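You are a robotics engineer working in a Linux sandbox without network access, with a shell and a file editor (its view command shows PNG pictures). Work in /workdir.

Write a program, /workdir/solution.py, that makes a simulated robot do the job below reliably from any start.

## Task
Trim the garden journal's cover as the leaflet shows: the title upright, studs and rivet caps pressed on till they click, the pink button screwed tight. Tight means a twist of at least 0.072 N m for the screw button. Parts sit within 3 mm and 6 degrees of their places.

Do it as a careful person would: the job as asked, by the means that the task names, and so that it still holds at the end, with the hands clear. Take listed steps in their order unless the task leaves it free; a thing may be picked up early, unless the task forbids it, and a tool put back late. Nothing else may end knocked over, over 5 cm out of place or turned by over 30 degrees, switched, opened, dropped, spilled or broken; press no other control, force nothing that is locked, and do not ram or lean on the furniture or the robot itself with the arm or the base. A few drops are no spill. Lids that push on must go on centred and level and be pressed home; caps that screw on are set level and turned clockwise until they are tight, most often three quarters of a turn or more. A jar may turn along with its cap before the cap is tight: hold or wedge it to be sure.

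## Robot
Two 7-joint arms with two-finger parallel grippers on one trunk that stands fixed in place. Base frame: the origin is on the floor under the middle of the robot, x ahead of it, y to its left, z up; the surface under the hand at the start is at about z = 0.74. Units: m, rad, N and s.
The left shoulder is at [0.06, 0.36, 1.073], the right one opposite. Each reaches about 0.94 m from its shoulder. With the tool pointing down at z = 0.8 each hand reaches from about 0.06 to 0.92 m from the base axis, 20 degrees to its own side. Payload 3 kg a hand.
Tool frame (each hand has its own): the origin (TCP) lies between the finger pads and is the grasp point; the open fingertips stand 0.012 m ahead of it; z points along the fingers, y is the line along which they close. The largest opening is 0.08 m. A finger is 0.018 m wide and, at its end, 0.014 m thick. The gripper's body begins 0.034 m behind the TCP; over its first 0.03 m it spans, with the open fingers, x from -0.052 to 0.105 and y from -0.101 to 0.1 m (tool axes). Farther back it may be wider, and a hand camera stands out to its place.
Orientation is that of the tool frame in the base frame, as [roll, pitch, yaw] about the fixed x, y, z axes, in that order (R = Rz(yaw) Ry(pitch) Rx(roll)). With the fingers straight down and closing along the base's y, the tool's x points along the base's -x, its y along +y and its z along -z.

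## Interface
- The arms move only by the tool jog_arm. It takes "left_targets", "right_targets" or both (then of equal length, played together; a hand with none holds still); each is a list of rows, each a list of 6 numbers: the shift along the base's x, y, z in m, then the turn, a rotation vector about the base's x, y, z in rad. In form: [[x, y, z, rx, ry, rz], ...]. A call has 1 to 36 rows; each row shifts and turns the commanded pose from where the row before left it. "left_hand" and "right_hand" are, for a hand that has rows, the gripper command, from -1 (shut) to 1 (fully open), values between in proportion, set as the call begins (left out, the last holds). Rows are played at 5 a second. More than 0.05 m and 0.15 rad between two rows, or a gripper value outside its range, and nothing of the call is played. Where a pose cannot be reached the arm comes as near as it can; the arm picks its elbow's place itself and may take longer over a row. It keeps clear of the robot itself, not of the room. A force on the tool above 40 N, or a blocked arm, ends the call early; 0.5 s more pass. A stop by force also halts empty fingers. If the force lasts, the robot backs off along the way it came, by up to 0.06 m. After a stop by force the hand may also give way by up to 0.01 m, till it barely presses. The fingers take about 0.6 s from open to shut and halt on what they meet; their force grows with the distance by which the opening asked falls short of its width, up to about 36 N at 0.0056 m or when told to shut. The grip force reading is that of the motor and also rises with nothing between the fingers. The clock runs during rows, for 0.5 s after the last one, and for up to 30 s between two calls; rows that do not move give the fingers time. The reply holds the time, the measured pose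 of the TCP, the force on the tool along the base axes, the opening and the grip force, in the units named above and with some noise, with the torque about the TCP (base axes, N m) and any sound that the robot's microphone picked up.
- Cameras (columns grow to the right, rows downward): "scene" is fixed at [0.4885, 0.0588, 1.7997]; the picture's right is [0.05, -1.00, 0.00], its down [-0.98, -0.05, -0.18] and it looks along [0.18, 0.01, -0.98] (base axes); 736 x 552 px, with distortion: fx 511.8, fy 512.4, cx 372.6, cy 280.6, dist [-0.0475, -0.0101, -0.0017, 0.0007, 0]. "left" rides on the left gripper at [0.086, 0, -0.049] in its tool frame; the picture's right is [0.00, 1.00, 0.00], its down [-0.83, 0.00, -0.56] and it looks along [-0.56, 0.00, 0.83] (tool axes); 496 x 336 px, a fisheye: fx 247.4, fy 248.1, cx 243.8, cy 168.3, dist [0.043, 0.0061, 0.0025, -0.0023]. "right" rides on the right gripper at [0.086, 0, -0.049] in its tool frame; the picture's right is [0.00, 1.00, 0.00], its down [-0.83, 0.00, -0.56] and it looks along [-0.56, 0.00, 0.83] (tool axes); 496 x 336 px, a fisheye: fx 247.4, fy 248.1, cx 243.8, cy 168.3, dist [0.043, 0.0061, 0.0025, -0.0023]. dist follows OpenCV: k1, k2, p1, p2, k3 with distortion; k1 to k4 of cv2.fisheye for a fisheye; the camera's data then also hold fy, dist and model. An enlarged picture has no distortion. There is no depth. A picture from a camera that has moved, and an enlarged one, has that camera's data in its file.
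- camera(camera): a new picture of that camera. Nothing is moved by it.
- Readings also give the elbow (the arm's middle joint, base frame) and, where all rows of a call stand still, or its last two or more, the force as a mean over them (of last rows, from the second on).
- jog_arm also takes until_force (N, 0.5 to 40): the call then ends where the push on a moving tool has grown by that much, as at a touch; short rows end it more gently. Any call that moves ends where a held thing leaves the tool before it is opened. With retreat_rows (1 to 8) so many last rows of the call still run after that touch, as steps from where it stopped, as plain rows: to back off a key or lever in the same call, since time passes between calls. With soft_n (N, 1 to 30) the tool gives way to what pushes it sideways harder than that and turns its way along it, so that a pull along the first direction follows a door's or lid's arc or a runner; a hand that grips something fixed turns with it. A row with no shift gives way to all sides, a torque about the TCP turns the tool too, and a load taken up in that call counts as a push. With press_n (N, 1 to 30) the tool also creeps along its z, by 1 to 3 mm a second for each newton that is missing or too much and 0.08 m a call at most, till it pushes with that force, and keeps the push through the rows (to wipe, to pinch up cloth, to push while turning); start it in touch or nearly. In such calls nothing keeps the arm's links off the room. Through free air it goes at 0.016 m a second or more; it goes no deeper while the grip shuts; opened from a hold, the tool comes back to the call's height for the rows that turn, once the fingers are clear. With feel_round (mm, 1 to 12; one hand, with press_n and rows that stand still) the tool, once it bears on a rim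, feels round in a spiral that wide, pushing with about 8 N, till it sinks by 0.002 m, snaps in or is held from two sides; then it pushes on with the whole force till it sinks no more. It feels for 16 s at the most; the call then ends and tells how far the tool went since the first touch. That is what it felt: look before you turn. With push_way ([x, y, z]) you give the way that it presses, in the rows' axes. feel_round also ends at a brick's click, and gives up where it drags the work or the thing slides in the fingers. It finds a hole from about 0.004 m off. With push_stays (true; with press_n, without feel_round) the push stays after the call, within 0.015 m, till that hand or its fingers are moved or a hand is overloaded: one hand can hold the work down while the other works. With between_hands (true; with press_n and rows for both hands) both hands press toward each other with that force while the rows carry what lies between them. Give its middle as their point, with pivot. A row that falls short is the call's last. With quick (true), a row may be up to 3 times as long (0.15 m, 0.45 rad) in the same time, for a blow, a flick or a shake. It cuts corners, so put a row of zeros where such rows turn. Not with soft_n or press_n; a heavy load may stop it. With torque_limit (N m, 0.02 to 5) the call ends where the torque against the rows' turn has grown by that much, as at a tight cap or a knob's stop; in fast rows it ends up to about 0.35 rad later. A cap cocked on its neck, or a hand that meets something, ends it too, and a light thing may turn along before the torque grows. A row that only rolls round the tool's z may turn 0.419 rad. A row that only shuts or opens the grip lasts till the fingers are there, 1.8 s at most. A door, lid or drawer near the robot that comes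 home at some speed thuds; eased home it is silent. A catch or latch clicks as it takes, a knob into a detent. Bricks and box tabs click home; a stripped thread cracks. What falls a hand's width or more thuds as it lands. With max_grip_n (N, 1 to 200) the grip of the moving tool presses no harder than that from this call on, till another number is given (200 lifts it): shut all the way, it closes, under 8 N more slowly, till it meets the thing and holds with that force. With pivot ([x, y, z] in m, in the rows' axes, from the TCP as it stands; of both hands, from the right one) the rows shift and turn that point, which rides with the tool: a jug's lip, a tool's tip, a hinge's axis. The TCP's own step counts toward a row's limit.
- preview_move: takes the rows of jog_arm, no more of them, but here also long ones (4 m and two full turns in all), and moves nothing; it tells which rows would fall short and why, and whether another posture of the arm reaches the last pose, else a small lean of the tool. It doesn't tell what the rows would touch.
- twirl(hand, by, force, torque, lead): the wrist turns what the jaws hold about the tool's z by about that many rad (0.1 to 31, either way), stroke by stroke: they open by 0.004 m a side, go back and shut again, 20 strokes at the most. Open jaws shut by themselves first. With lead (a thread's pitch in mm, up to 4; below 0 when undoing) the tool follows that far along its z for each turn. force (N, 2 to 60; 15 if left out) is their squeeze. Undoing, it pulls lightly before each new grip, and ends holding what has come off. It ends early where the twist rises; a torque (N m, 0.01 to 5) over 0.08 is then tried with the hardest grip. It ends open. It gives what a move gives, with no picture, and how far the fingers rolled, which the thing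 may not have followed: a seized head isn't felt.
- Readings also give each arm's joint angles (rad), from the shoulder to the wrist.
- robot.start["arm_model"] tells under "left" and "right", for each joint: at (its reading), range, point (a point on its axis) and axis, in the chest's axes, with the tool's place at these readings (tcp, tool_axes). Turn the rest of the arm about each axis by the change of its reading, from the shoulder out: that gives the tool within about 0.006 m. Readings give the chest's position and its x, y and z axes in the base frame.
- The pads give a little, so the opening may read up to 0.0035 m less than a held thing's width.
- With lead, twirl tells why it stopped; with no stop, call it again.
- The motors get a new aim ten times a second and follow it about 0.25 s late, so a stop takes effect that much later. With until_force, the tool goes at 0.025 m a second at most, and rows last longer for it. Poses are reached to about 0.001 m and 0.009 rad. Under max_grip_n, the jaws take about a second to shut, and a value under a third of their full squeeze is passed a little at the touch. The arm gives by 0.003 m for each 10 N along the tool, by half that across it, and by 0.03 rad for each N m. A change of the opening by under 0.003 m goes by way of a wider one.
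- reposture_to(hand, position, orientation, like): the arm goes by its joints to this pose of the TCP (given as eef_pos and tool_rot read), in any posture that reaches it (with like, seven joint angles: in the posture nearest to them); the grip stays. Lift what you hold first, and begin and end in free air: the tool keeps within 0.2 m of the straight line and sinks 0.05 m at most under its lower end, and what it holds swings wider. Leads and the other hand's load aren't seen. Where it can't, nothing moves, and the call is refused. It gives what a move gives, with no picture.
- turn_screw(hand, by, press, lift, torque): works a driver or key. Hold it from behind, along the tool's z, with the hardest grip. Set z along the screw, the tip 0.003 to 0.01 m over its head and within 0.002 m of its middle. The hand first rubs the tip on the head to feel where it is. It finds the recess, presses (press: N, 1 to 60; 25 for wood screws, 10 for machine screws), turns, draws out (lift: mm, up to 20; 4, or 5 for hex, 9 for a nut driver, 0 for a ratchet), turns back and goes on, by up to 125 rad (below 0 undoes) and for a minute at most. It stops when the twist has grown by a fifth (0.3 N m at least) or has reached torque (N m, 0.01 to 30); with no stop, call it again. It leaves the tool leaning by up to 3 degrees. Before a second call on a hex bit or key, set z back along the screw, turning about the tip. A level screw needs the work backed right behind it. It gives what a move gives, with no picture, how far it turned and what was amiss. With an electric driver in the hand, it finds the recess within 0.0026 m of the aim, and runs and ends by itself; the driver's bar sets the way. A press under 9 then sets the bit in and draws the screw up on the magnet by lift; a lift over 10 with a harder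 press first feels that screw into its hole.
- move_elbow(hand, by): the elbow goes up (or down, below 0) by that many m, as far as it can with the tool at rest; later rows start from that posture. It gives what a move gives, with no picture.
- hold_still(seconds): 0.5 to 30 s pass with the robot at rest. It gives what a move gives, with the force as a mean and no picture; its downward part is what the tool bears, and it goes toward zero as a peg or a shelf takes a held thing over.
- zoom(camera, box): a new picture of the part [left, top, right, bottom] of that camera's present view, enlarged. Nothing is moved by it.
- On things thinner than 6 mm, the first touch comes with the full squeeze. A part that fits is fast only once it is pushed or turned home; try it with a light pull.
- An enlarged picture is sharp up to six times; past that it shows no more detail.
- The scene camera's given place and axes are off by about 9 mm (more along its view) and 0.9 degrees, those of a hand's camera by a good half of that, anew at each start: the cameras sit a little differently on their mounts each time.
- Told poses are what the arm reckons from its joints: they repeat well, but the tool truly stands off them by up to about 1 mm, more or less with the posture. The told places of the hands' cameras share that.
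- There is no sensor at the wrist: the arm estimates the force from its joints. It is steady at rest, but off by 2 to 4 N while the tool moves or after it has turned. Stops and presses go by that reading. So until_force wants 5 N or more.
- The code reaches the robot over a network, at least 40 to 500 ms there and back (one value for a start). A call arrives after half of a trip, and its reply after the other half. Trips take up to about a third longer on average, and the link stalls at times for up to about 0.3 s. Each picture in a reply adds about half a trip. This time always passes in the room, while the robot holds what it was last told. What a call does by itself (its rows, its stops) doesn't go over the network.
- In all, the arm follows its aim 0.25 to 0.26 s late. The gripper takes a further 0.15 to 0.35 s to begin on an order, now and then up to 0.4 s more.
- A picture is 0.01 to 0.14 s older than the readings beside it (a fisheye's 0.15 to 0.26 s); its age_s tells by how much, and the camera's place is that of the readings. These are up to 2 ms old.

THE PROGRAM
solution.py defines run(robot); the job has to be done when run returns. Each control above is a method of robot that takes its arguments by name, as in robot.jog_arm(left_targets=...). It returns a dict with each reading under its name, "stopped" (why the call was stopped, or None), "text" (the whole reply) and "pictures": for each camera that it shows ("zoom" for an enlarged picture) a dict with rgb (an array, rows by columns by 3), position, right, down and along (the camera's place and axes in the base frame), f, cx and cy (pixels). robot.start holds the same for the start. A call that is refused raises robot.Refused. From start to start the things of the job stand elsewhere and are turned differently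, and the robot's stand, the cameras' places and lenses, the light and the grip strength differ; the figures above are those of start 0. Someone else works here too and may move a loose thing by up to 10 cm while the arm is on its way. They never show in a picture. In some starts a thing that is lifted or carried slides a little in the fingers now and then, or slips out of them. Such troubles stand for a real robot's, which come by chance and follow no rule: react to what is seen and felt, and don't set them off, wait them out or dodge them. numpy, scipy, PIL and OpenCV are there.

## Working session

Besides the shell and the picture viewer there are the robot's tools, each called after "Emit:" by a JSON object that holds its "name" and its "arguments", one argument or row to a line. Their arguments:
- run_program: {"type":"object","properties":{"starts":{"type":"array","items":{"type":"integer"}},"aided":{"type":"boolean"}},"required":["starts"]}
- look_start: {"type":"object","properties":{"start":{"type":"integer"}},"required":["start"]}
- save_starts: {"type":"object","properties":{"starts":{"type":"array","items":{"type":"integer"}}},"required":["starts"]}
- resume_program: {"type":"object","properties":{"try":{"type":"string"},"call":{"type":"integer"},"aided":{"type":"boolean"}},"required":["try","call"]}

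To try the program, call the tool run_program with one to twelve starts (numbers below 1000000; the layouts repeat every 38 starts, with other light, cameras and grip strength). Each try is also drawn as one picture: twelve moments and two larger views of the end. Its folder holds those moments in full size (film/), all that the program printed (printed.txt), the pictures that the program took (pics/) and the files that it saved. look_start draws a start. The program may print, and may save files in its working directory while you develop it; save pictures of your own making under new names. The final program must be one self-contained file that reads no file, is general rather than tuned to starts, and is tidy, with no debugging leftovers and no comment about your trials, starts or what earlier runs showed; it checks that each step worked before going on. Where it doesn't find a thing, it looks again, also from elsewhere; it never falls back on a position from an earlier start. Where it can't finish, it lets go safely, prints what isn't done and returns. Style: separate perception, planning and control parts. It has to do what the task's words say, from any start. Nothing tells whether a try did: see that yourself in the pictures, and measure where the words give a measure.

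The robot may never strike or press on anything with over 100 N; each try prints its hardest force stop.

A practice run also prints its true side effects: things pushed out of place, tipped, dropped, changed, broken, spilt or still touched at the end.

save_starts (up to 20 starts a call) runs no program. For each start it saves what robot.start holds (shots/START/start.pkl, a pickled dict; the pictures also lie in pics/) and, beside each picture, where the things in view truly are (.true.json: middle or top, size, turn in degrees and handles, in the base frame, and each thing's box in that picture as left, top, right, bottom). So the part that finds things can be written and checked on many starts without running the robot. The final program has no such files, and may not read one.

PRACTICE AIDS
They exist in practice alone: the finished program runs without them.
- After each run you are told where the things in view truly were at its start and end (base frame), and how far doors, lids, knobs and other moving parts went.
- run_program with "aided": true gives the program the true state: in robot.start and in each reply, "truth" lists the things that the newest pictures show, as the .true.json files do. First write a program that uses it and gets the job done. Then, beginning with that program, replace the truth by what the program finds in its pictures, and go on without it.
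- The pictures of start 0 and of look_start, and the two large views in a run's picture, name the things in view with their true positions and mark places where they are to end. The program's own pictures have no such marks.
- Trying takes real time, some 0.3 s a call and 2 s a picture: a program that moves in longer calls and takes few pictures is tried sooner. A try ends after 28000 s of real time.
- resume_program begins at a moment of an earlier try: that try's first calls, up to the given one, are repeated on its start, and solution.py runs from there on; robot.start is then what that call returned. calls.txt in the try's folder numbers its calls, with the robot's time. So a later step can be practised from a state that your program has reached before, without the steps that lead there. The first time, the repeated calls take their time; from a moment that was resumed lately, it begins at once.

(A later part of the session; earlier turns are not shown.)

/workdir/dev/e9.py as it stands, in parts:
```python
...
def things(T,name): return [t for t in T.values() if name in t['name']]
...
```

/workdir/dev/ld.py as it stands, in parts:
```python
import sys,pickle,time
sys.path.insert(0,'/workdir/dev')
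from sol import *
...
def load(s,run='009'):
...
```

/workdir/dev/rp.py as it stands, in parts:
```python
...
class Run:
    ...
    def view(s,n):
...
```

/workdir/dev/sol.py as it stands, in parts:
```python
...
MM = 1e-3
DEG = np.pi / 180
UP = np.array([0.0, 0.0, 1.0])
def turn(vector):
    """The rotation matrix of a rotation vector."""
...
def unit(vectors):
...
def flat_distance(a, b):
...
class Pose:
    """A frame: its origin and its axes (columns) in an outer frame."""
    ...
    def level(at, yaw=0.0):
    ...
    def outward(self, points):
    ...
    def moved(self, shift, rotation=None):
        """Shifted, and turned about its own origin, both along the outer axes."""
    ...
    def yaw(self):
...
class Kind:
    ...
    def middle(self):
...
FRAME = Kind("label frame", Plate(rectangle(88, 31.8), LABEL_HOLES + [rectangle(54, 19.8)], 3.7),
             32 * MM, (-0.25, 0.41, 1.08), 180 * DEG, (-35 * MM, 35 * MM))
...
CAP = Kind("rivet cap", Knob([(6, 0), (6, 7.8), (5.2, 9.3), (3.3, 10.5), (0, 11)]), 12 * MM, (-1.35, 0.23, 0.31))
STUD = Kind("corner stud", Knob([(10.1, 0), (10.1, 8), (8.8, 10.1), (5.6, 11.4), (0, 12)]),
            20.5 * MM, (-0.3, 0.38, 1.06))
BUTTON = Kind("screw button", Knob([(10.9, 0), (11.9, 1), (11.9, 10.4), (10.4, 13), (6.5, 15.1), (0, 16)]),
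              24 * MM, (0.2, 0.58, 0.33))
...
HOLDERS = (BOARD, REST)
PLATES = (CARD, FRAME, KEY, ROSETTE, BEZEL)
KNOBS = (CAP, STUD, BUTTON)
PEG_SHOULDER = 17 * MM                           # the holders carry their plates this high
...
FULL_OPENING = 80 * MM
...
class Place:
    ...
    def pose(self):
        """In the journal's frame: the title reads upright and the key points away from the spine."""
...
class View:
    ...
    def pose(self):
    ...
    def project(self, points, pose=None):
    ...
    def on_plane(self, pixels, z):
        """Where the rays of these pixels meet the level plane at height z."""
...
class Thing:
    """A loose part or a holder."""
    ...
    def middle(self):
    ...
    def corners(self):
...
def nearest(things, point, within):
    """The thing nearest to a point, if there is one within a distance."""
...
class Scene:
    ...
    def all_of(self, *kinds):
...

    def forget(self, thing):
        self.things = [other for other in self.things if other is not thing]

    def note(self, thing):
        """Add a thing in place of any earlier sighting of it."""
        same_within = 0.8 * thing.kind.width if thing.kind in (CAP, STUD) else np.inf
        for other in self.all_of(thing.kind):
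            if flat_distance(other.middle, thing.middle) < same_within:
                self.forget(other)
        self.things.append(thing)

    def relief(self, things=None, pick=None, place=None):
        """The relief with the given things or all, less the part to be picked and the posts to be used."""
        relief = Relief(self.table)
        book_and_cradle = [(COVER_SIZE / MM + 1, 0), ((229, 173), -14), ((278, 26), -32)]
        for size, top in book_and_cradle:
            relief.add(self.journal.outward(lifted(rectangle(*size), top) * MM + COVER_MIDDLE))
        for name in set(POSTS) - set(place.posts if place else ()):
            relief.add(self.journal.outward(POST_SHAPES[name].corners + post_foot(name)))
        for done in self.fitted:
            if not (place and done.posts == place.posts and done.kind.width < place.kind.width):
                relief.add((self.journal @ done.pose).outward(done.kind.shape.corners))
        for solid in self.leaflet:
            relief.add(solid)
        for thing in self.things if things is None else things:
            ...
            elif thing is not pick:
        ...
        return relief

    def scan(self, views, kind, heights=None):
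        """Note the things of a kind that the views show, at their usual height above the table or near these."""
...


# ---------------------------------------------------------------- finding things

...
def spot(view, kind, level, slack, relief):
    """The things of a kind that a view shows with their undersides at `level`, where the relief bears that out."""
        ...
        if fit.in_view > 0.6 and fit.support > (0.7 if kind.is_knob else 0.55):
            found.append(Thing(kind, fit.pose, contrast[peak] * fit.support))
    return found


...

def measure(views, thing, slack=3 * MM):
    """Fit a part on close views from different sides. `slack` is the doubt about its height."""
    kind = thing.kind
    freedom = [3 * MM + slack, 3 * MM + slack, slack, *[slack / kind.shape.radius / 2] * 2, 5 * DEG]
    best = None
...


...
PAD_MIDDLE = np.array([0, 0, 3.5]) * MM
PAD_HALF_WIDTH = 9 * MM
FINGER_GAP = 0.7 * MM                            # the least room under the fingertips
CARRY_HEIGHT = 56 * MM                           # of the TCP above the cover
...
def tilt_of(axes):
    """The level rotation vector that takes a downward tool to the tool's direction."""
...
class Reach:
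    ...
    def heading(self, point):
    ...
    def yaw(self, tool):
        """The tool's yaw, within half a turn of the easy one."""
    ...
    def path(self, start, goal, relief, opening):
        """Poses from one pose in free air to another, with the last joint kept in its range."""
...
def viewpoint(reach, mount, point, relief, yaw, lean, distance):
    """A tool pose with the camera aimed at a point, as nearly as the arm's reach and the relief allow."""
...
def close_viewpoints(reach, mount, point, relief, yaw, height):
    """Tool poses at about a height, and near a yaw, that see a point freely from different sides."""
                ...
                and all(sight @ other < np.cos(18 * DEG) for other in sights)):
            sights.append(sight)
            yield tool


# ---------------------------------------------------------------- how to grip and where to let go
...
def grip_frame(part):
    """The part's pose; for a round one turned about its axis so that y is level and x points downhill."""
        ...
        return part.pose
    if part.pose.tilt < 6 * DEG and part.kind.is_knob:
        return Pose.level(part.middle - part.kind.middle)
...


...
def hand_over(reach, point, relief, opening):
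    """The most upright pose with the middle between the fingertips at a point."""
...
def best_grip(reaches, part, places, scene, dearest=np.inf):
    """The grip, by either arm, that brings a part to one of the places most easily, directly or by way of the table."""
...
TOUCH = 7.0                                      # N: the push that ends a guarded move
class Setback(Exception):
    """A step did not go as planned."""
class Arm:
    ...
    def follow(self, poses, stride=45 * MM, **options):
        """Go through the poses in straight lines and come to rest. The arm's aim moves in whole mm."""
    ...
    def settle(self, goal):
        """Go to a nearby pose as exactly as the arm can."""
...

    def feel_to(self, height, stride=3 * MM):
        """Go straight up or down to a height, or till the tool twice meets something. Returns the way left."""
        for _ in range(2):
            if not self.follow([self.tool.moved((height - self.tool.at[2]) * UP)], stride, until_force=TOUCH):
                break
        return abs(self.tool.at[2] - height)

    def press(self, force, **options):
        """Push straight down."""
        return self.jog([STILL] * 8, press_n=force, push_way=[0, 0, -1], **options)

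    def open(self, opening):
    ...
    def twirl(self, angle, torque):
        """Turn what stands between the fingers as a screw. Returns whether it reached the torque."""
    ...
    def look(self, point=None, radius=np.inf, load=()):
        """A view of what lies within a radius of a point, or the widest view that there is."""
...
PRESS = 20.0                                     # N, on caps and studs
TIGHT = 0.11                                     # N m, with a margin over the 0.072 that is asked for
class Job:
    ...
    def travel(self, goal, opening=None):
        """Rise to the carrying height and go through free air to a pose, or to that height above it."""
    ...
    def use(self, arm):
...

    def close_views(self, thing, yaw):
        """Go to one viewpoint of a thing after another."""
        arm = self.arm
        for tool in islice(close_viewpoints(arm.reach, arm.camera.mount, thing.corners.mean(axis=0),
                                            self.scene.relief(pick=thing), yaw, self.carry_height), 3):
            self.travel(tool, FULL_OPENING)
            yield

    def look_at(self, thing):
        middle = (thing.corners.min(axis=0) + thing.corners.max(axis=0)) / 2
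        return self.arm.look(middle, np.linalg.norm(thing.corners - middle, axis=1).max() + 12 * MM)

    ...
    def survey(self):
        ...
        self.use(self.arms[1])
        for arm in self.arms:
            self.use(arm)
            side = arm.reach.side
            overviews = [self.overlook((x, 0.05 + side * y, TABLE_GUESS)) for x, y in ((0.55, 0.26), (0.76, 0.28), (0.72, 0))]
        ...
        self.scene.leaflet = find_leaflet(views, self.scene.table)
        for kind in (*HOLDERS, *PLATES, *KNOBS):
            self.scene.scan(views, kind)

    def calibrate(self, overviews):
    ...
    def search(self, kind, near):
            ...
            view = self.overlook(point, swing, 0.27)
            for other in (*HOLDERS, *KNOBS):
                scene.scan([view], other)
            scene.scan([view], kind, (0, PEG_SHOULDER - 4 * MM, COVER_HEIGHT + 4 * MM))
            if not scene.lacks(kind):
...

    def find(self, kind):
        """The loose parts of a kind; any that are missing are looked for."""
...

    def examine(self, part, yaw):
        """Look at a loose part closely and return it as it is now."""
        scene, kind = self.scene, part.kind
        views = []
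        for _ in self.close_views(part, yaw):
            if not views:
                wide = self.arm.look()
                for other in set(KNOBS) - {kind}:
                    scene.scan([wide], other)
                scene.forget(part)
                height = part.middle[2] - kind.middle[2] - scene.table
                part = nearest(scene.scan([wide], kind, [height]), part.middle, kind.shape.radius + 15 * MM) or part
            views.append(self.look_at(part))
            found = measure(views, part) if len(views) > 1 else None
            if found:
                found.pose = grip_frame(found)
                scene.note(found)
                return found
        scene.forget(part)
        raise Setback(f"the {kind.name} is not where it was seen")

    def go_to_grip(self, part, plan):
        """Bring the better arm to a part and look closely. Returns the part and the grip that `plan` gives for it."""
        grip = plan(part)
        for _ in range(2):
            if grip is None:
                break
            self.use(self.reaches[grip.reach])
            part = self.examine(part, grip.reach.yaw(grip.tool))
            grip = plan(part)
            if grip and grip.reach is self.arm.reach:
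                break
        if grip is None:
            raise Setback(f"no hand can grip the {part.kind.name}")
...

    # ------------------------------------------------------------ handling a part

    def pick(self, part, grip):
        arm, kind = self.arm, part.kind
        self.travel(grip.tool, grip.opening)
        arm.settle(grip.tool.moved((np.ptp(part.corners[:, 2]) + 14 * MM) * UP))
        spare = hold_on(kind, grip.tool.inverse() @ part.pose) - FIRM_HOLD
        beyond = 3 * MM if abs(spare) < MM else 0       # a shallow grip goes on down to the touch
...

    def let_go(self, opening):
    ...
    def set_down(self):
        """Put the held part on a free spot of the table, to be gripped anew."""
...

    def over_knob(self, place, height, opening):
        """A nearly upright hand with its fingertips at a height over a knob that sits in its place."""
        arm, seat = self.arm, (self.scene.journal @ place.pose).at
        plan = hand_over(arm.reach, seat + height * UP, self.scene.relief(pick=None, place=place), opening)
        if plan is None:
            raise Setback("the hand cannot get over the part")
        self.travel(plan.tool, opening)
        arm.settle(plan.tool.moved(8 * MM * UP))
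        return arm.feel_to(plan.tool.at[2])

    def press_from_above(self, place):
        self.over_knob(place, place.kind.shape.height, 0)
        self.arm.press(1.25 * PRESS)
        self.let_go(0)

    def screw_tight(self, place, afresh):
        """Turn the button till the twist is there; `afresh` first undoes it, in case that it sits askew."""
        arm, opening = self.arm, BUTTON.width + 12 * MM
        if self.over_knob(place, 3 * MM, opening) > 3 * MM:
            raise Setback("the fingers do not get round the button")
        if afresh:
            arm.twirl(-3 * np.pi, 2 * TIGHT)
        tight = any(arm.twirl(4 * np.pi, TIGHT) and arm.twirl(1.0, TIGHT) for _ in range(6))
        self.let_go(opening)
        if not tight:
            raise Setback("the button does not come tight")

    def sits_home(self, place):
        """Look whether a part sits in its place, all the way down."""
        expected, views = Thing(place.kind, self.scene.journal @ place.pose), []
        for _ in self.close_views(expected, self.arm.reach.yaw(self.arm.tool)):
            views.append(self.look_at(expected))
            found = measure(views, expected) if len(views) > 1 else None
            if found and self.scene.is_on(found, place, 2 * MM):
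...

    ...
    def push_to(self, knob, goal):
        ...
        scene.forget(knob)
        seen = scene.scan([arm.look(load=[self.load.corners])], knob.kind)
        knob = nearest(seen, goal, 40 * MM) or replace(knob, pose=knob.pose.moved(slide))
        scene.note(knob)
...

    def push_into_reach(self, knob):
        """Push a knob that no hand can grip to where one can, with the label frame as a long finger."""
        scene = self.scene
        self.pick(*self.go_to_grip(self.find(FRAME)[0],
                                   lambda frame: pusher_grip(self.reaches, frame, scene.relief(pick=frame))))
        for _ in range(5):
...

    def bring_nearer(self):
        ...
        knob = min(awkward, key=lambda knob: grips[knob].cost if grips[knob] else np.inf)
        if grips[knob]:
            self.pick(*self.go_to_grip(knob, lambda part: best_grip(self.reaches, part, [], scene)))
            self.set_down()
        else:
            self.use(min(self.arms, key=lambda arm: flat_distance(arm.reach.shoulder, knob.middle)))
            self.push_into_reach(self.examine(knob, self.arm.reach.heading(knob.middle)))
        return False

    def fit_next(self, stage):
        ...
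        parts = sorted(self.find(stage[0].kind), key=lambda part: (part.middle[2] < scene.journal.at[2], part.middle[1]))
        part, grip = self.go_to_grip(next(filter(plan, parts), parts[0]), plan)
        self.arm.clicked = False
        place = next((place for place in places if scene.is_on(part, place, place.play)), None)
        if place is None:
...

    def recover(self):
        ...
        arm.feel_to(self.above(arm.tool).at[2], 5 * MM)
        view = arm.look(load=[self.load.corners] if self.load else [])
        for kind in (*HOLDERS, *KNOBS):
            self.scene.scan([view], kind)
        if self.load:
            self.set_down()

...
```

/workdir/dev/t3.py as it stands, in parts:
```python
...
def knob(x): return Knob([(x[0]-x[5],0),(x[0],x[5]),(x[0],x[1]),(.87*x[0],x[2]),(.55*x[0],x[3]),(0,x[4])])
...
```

```bash
cd /workdir; cat > /tmp/ed.py <<'E'
def sub(f,*pairs):
    p='/workdir/src/'+f; s=open(p).read()
    for a,b in zip(pairs[::2],pairs[1::2]):
        assert s.count(a)==1,(f,s.count(a),a[:80]); s=s.replace(a,b)
    open(p,'w').write(s)
def between(f,a,b,new):
    p='/workdir/src/'+f; s=open(p).read(); assert s.count(a)==1,(f,s.count(a),a); i=s.index(a); j=s.index(b,i+1) if b else len(s)
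    open(p,'w').write(s[:i]+new+s[j:])
E
cp /tmp/ed.py dev/ed.py; cat > /tmp/c.py <<'E'
import sys; sys.path.insert(0,'/workdir/dev')
from ed import *
between('24_scene.py','    def forget(self, thing):','    def relief(self','''    def forget(self, thing):
        """Drop whatever sighting there is of a thing."""
        same_within = 0.8 * thing.kind.width if thing.kind in (CAP, STUD) else np.inf
        self.things = [other for other in self.things
                       if other.kind is not thing.kind or flat_distance(other.middle, thing.middle) > same_within]

    def note(self, thing):
        self.forget(thing)
        self.things.append(thing)

''')
between('24_scene.py','    def scan(self, views','# ---------------------------------------------------------------- finding','''    def sightings(self, view, kind, height, slack=0.0):
        """The loose things of a kind that a view shows at a height above the table, give or take `slack`."""
        relief = self.relief([holder for holder in self.all_of(*HOLDERS) if holder.kind is not kind])
        taken = [(self.journal @ place.pose).at for place in self.fitted if place.kind is kind]
        return [thing for thing in spot(view, kind, self.table + height, slack, relief)
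                if all(flat_distance(thing.middle, at) > 0.7 * kind.width for at in taken)]

    def scan(self, views, kinds, heights=None):
        """Note the things that the views show, at their usual height above the table or else near these."""
        for kind in kinds:
            found = [thing for height in heights or [PEG_SHOULDER if kind in PLATES else 0] for view in views
                     for thing in self.sightings(view, kind, height, 4 * MM if heights else 0)]
            for thing in sorted(found, key=lambda thing: thing.score):
                self.note(thing)


''')
sub('24_scene.py','''            found.append(Thing(kind, fit.pose, contrast[peak] * fit.support))
''','''            face = view.on_plane(view.project(fit.pose.outward(shape.face_height * UP)), level + shape.face_height)
            found.append(Thing(kind, Pose.level([*face[0, :2], level], fit.pose.yaw), contrast[peak] * fit.support))
''','''def measure(views, thing, slack=3 * MM):
    """Fit a part on close views from different sides. `slack` is the doubt about its height."""
    kind = thing.kind
''','''def measure(views, thing):
    """Fit a part on close views. Its height is measured only if they show it from different sides."""
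    kind = thing.kind
    sights = unit(np.array([thing.middle - view.pose.at for view in views]))
    slack = 3 * MM if np.min(sights @ sights.T) < np.cos(12 * DEG) else 0.2 * MM
''')
sub('30_plan.py','PAD_HALF_WIDTH = 9 * MM\n','','part.pose.tilt < 6 * DEG and','part.pose.tilt < 15 * DEG and',
'''            sights.append(sight)
            yield tool
''','''            sights.append(sight)
            yield tool
    yield viewpoint(reach, mount, point, relief, reach.heading(point), 0.4, 0.22)
''')
between('40_control.py','    def feel_to(','    def press(','''    def feel_to(self, height, stride=3 * MM):
        """Go straight up or down to a height, or till the tool twice meets something. Returns the way left."""
        for _ in range(2):
            way = height - self.tool.at[2]
            gently = [way + short for short in np.arange(5, 0, -1) * MM if way + short < 0]
            if not self.follow([self.tool.moved(step * UP) for step in (*gently, way)], stride, until_force=TOUCH):
                break
        return abs(self.tool.at[2] - height)

''')
sub('50_job.py','''        for kind in (*HOLDERS, *PLATES, *KNOBS):
            self.scene.scan(views, kind)
''','''        self.scene.scan(views, (*HOLDERS, *PLATES, *KNOBS))
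''','''            for other in (*HOLDERS, *KNOBS):
                scene.scan([view], other)
            scene.scan([view], kind, (0,''','''            scene.scan([view], (*HOLDERS, *KNOBS))
            scene.scan([view], [kind], (0,''',
'''        view = arm.look(load=[self.load.corners] if self.load else [])
        for kind in (*HOLDERS, *KNOBS):
            self.scene.scan([view], kind)
''','''        self.scene.scan([arm.look(load=[self.load.corners] if self.load else [])], (*HOLDERS, *KNOBS))
''','''        seen = scene.scan([arm.look(load=[self.load.corners])], knob.kind)
''','''        seen = scene.sightings(arm.look(load=[self.load.corners]), knob.kind, 0)
''')
between('50_job.py','    def close_views(','    def look_at(','''    def close_views(self, thing, yaw):
        """Go to one viewpoint of a thing after another. Yields whether enough of them have been visited."""
        arm = self.arm
        tools = list(islice(close_viewpoints(arm.reach, arm.camera.mount, thing.corners.mean(axis=0),
                                             self.scene.relief(pick=thing), yaw, self.carry_height), 3))
        for tool in tools:
            self.travel(tool, FULL_OPENING)
            yield tool is not tools[0] or len(tools) == 1

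''')
between('50_job.py','    def examine(','    # ------------------------------------------------------------ handling','''    def examine(self, part, yaw):
        """Look at a loose part closely and return it as it is now."""
        scene, kind = self.scene, part.kind
        views = []
        for enough in self.close_views(part, yaw):
            if not views:
                wide = self.arm.look()
                scene.forget(part)
                scene.scan([wide], KNOBS)
                seen = scene.sightings(wide, kind, part.middle[2] - kind.middle[2] - scene.table, 4 * MM)
                part = nearest(seen, part.middle, kind.shape.radius + 15 * MM) or part
                scene.forget(part)
            views.append(self.look_at(part))
            found = measure(views, part) if enough else None
            if found:
                found.pose = grip_frame(found)
                scene.note(found)
                return found
        raise Setback(f"the {kind.name} is not where it was seen")

    def go_to(self, part, plan):
        """Bring the better arm to a part and look closely. Returns the part and what grip `plan` gives for it."""
        grip = plan(part)
        for _ in range(2):
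            reach = grip.reach if grip else min(self.reaches, key=lambda one: flat_distance(one.shoulder, part.middle))
            self.use(self.reaches[reach])
            part = self.examine(part, reach.yaw(grip.tool) if grip else reach.heading(part.middle))
            grip = plan(part)
            if grip is None or grip.reach is reach:
                break
        return part, grip

''')
sub('50_job.py','''    def pick(self, part, grip):
        arm, kind''','''    def pick(self, part, grip):
        if grip is None:
            raise Setback(f"no hand can grip the {part.kind.name}")
        self.use(self.reaches[grip.reach])
        arm, kind''',
'''        self.pick(*self.go_to_grip(self.find(FRAME)[0],
                                   lambda frame''','''        self.pick(*self.go_to(self.find(FRAME)[0],
                              lambda frame''',
'''        if grips[knob]:
            self.pick(*self.go_to_grip(knob, lambda part: best_grip(self.reaches, part, [], scene)))
            self.set_down()
        else:
            self.use(min(self.arms, key=lambda arm: flat_distance(arm.reach.shoulder, knob.middle)))
            self.push_into_reach(self.examine(knob, self.arm.reach.heading(knob.middle)))
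''','''        knob, grip = self.go_to(knob, partial(best_grip, self.reaches, places=[], scene=scene))
        if grip:
            self.pick(knob, grip)
            self.set_down()
        else:
            self.push_into_reach(knob)
''','part, grip = self.go_to_grip(next','part, grip = self.go_to(next',
'''        self.arm.clicked = False
        place = next''','''        for arm in self.arms:
            arm.clicked = False
        place = next''')
between('50_job.py','    def over_knob(','    def sits_home(','''    def over_knob(self, place, height, opening):
        """Go over a knob in its place. Returns the nearly upright pose with the fingertips at a height over its seat."""
        arm, seat = self.arm, (self.scene.journal @ place.pose).at
        plan = hand_over(arm.reach, seat + height * UP, self.scene.relief(place=place), opening)
        if plan is None:
            raise Setback("the hand cannot get over the part")
        self.travel(plan.tool, opening)
        arm.settle(plan.tool.moved((place.kind.shape.height + place.play + 2 * MM - height) * UP))
        return plan.tool

    def press_from_above(self, place):
        self.arm.feel_to(self.over_knob(place, place.kind.shape.height, 0).at[2])
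        self.arm.press(1.25 * PRESS)
        self.let_go(0)

    def screw_tight(self, place, afresh):
        """Turn the button till the twist is there; `afresh` first undoes it, in case that it sits askew."""
        arm, opening = self.arm, BUTTON.width + 12 * MM
        tool = self.over_knob(place, 4.5 * MM, opening)
        if arm.feel_to(tool.at[2]) > 3 * MM:
            raise Setback("the fingers do not get round the button")
        if afresh:
            arm.twirl(-3 * np.pi, 2 * TIGHT)
            arm.open(opening)
        for _ in range(6):
            arm.settle(Pose(tool.at, turn(tilt_of(tool.axes) - tilt_of(arm.tool.axes)) @ arm.tool.axes))
            if arm.twirl(4 * np.pi, TIGHT) and arm.twirl(1.0, TIGHT):
                return self.let_go(opening)
        raise Setback("the button does not come tight")

''')
sub('50_job.py','''        for _ in self.close_views(expected, self.arm.reach.yaw(self.arm.tool)):
            views.append(self.look_at(expected))
            found = measure(views, expected) if len(views) > 1 else None''','''        for enough in self.close_views(expected, self.arm.reach.yaw(self.arm.tool)):
            views.append(self.look_at(expected))
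            found = measure(views, expected) if enough else None''')
E
python3 /tmp/c.py; ./build.sh dev/trace.py; python3 -m pyflakes dev/sol.py 2>&1 | head; grep -n "scan(" src/*.py; cat dev/e9.py | head -60
```

```text
python3.13: No module named pyflakes
src/24_scene.py:144:    def scan(self, views, kinds, heights=None):
src/50_job.py:87:        self.scene.scan(views, (*HOLDERS, *PLATES, *KNOBS))
src/50_job.py:120:            scene.scan([view], (*HOLDERS, *KNOBS))
src/50_job.py:121:            scene.scan([view], [kind], (0, PEG_SHOULDER - 4 * MM, COVER_HEIGHT + 4 * MM))
src/50_job.py:141:                scene.scan([wide], KNOBS)
src/50_job.py:410:        self.scene.scan([arm.look(load=[self.load.corners] if self.load else [])], (*HOLDERS, *KNOBS))
import sys
def things(T,name): return [t for t in T.values() if name in t['name']]
def run(robot):
    sys.stdout=open('out.txt','w',buffering=1)
    L=Arm(robot,'left');R=Arm(robot,'right')
    T={(t['name'],*t['centre']):t for t in robot.start['truth']}
    R.go([0.45,-0.4,1.03],down(0,0.4))
    for p in ([0.6,0.27,1.03],[0.6,0.0,1.03]):
        L.go(p,down(0,0.4),still=2); r=L.pic([80,0,416,336],'S'); T.update({(t['name'],*t['centre']):t for t in r['truth']})
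    J=np.array(things(T,'journal')[0]['centre']); J=np.array([J[0]-0.0102,J[1]-0.004,0.782])
    A=L; j=A.jog
    def jog(*a,**k):
        r=j(*a,**k)
        if 'heard' in r['text'] or r['stopped']: A.show('EVENT')
        return r
    A.jog=jog
    def tr(name,tag):
        r=look(A,A.pos+A.R@[0,0,0.06],168,name)
        print('   truth',name,tag,A.pos,A.open,[(t['centre'],t['yaw'],t['tilt']) for t in sorted([t for t in r['truth'] if name in t['name']],key=lambda t:np.linalg.norm(np.array(t['centre'])-A.pos))[:1]])
    def pick(name,P,z0,yaw,w,below,grip=200):
        A.go([A.pos[0],A.pos[1],max(A.pos[2],0.84)])
        A.go([P[0],P[1],0.84],down(yaw),width=min(.08,w+0.016),still=1)
        A.go([P[0],P[1],z0+0.012-below],down(yaw),step=0.02,still=1)
        A.jog([np.zeros(6)]*4,width=0,max_grip_n=grip)
        if A.open<w-.005: print('MISSED',name,P); A.go([P[0],P[1],0.86],still=2); tr(name,'missed'); return False
        A.go(A.pos+[0,0,0.015],step=0.005)
        A.go([P[0],P[1],0.84],still=2); tr(name,'lifted'); return A.open>w-.005
    def over(name,P,z,yaw,w):
        A.go([P[0],P[1],0.84],down(yaw),still=2)
        if A.open>w-.005 and not A.r['stopped']: A.go([P[0],P[1],z],down(yaw),step=0.02,still=2)
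        else: A.jog([np.zeros(6)]*10)
        tr(name,'over'); return A.open>w-.005
    def release(name,w):
        A.jog([np.zeros(6)]*3,width=min(.08,w+0.008)); A.go(A.pos+[0,0,0.03],step=0.015,still=2)
    for name,w,below,seat,post,h in (('card',.028,.004,0,(.0593,0),.0125),('frame',.032,.004,.003,(.0593,0),.0125),('key',.021,.002,0,(-.053,.024),.01),('rosette',.054,.003,0,(0,0),.0175),('bezel',.034,.001,.006,(0,0),.0175)):
        t=things(T,name)[0]; P=np.array(t['centre']); yaw=np.radians(t['yaw'])
        if name=='key': P[:2]-=0.0254*np.array([np.cos(yaw),np.sin(yaw)])
        Q=J+[*post,0]
        if pick(name,P,0.757,yaw,w,below) and over(name,Q,Q[2]+h+0.003+0.012-below,-np.pi/2,w):
            A.go([A.pos[0],A.pos[1],Q[2]+0.012+max(0.001,seat-below)],step=0.003,until_force=6,still=2)
            release(name,w)
    def near(name): return sorted(things(T,name),key=lambda t:np.hypot(t['centre'][0]-.06,t['centre'][1]-.36))
    jobs=[('cap',near('cap')[0],.012,(.0593,.035),.0125),('button',near('button')[0],.024,(0,0),.0175)]+[('stud',t,.021,p,.0044) for t,p in zip(near('stud'),((.0944,.054),(-.074,.054),(-.074,-.054),(.0944,-.054)))]
    for name,t,w,post,h in jobs:
        Q=J+[*post,0]
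        if pick(name,t['centre'],0.74,0,w,-0.0015) and over(name,Q,Q[2]+h+.003+.0135,0,w):
            A.jog([np.zeros(6)]*10,press_n=5 if name=='button' else 18); release(name,w)
    A.go([0.6,0.15,0.95],down(0,0.3),still=2); A.pic([80,0,416,336],'S')
    dump()
```

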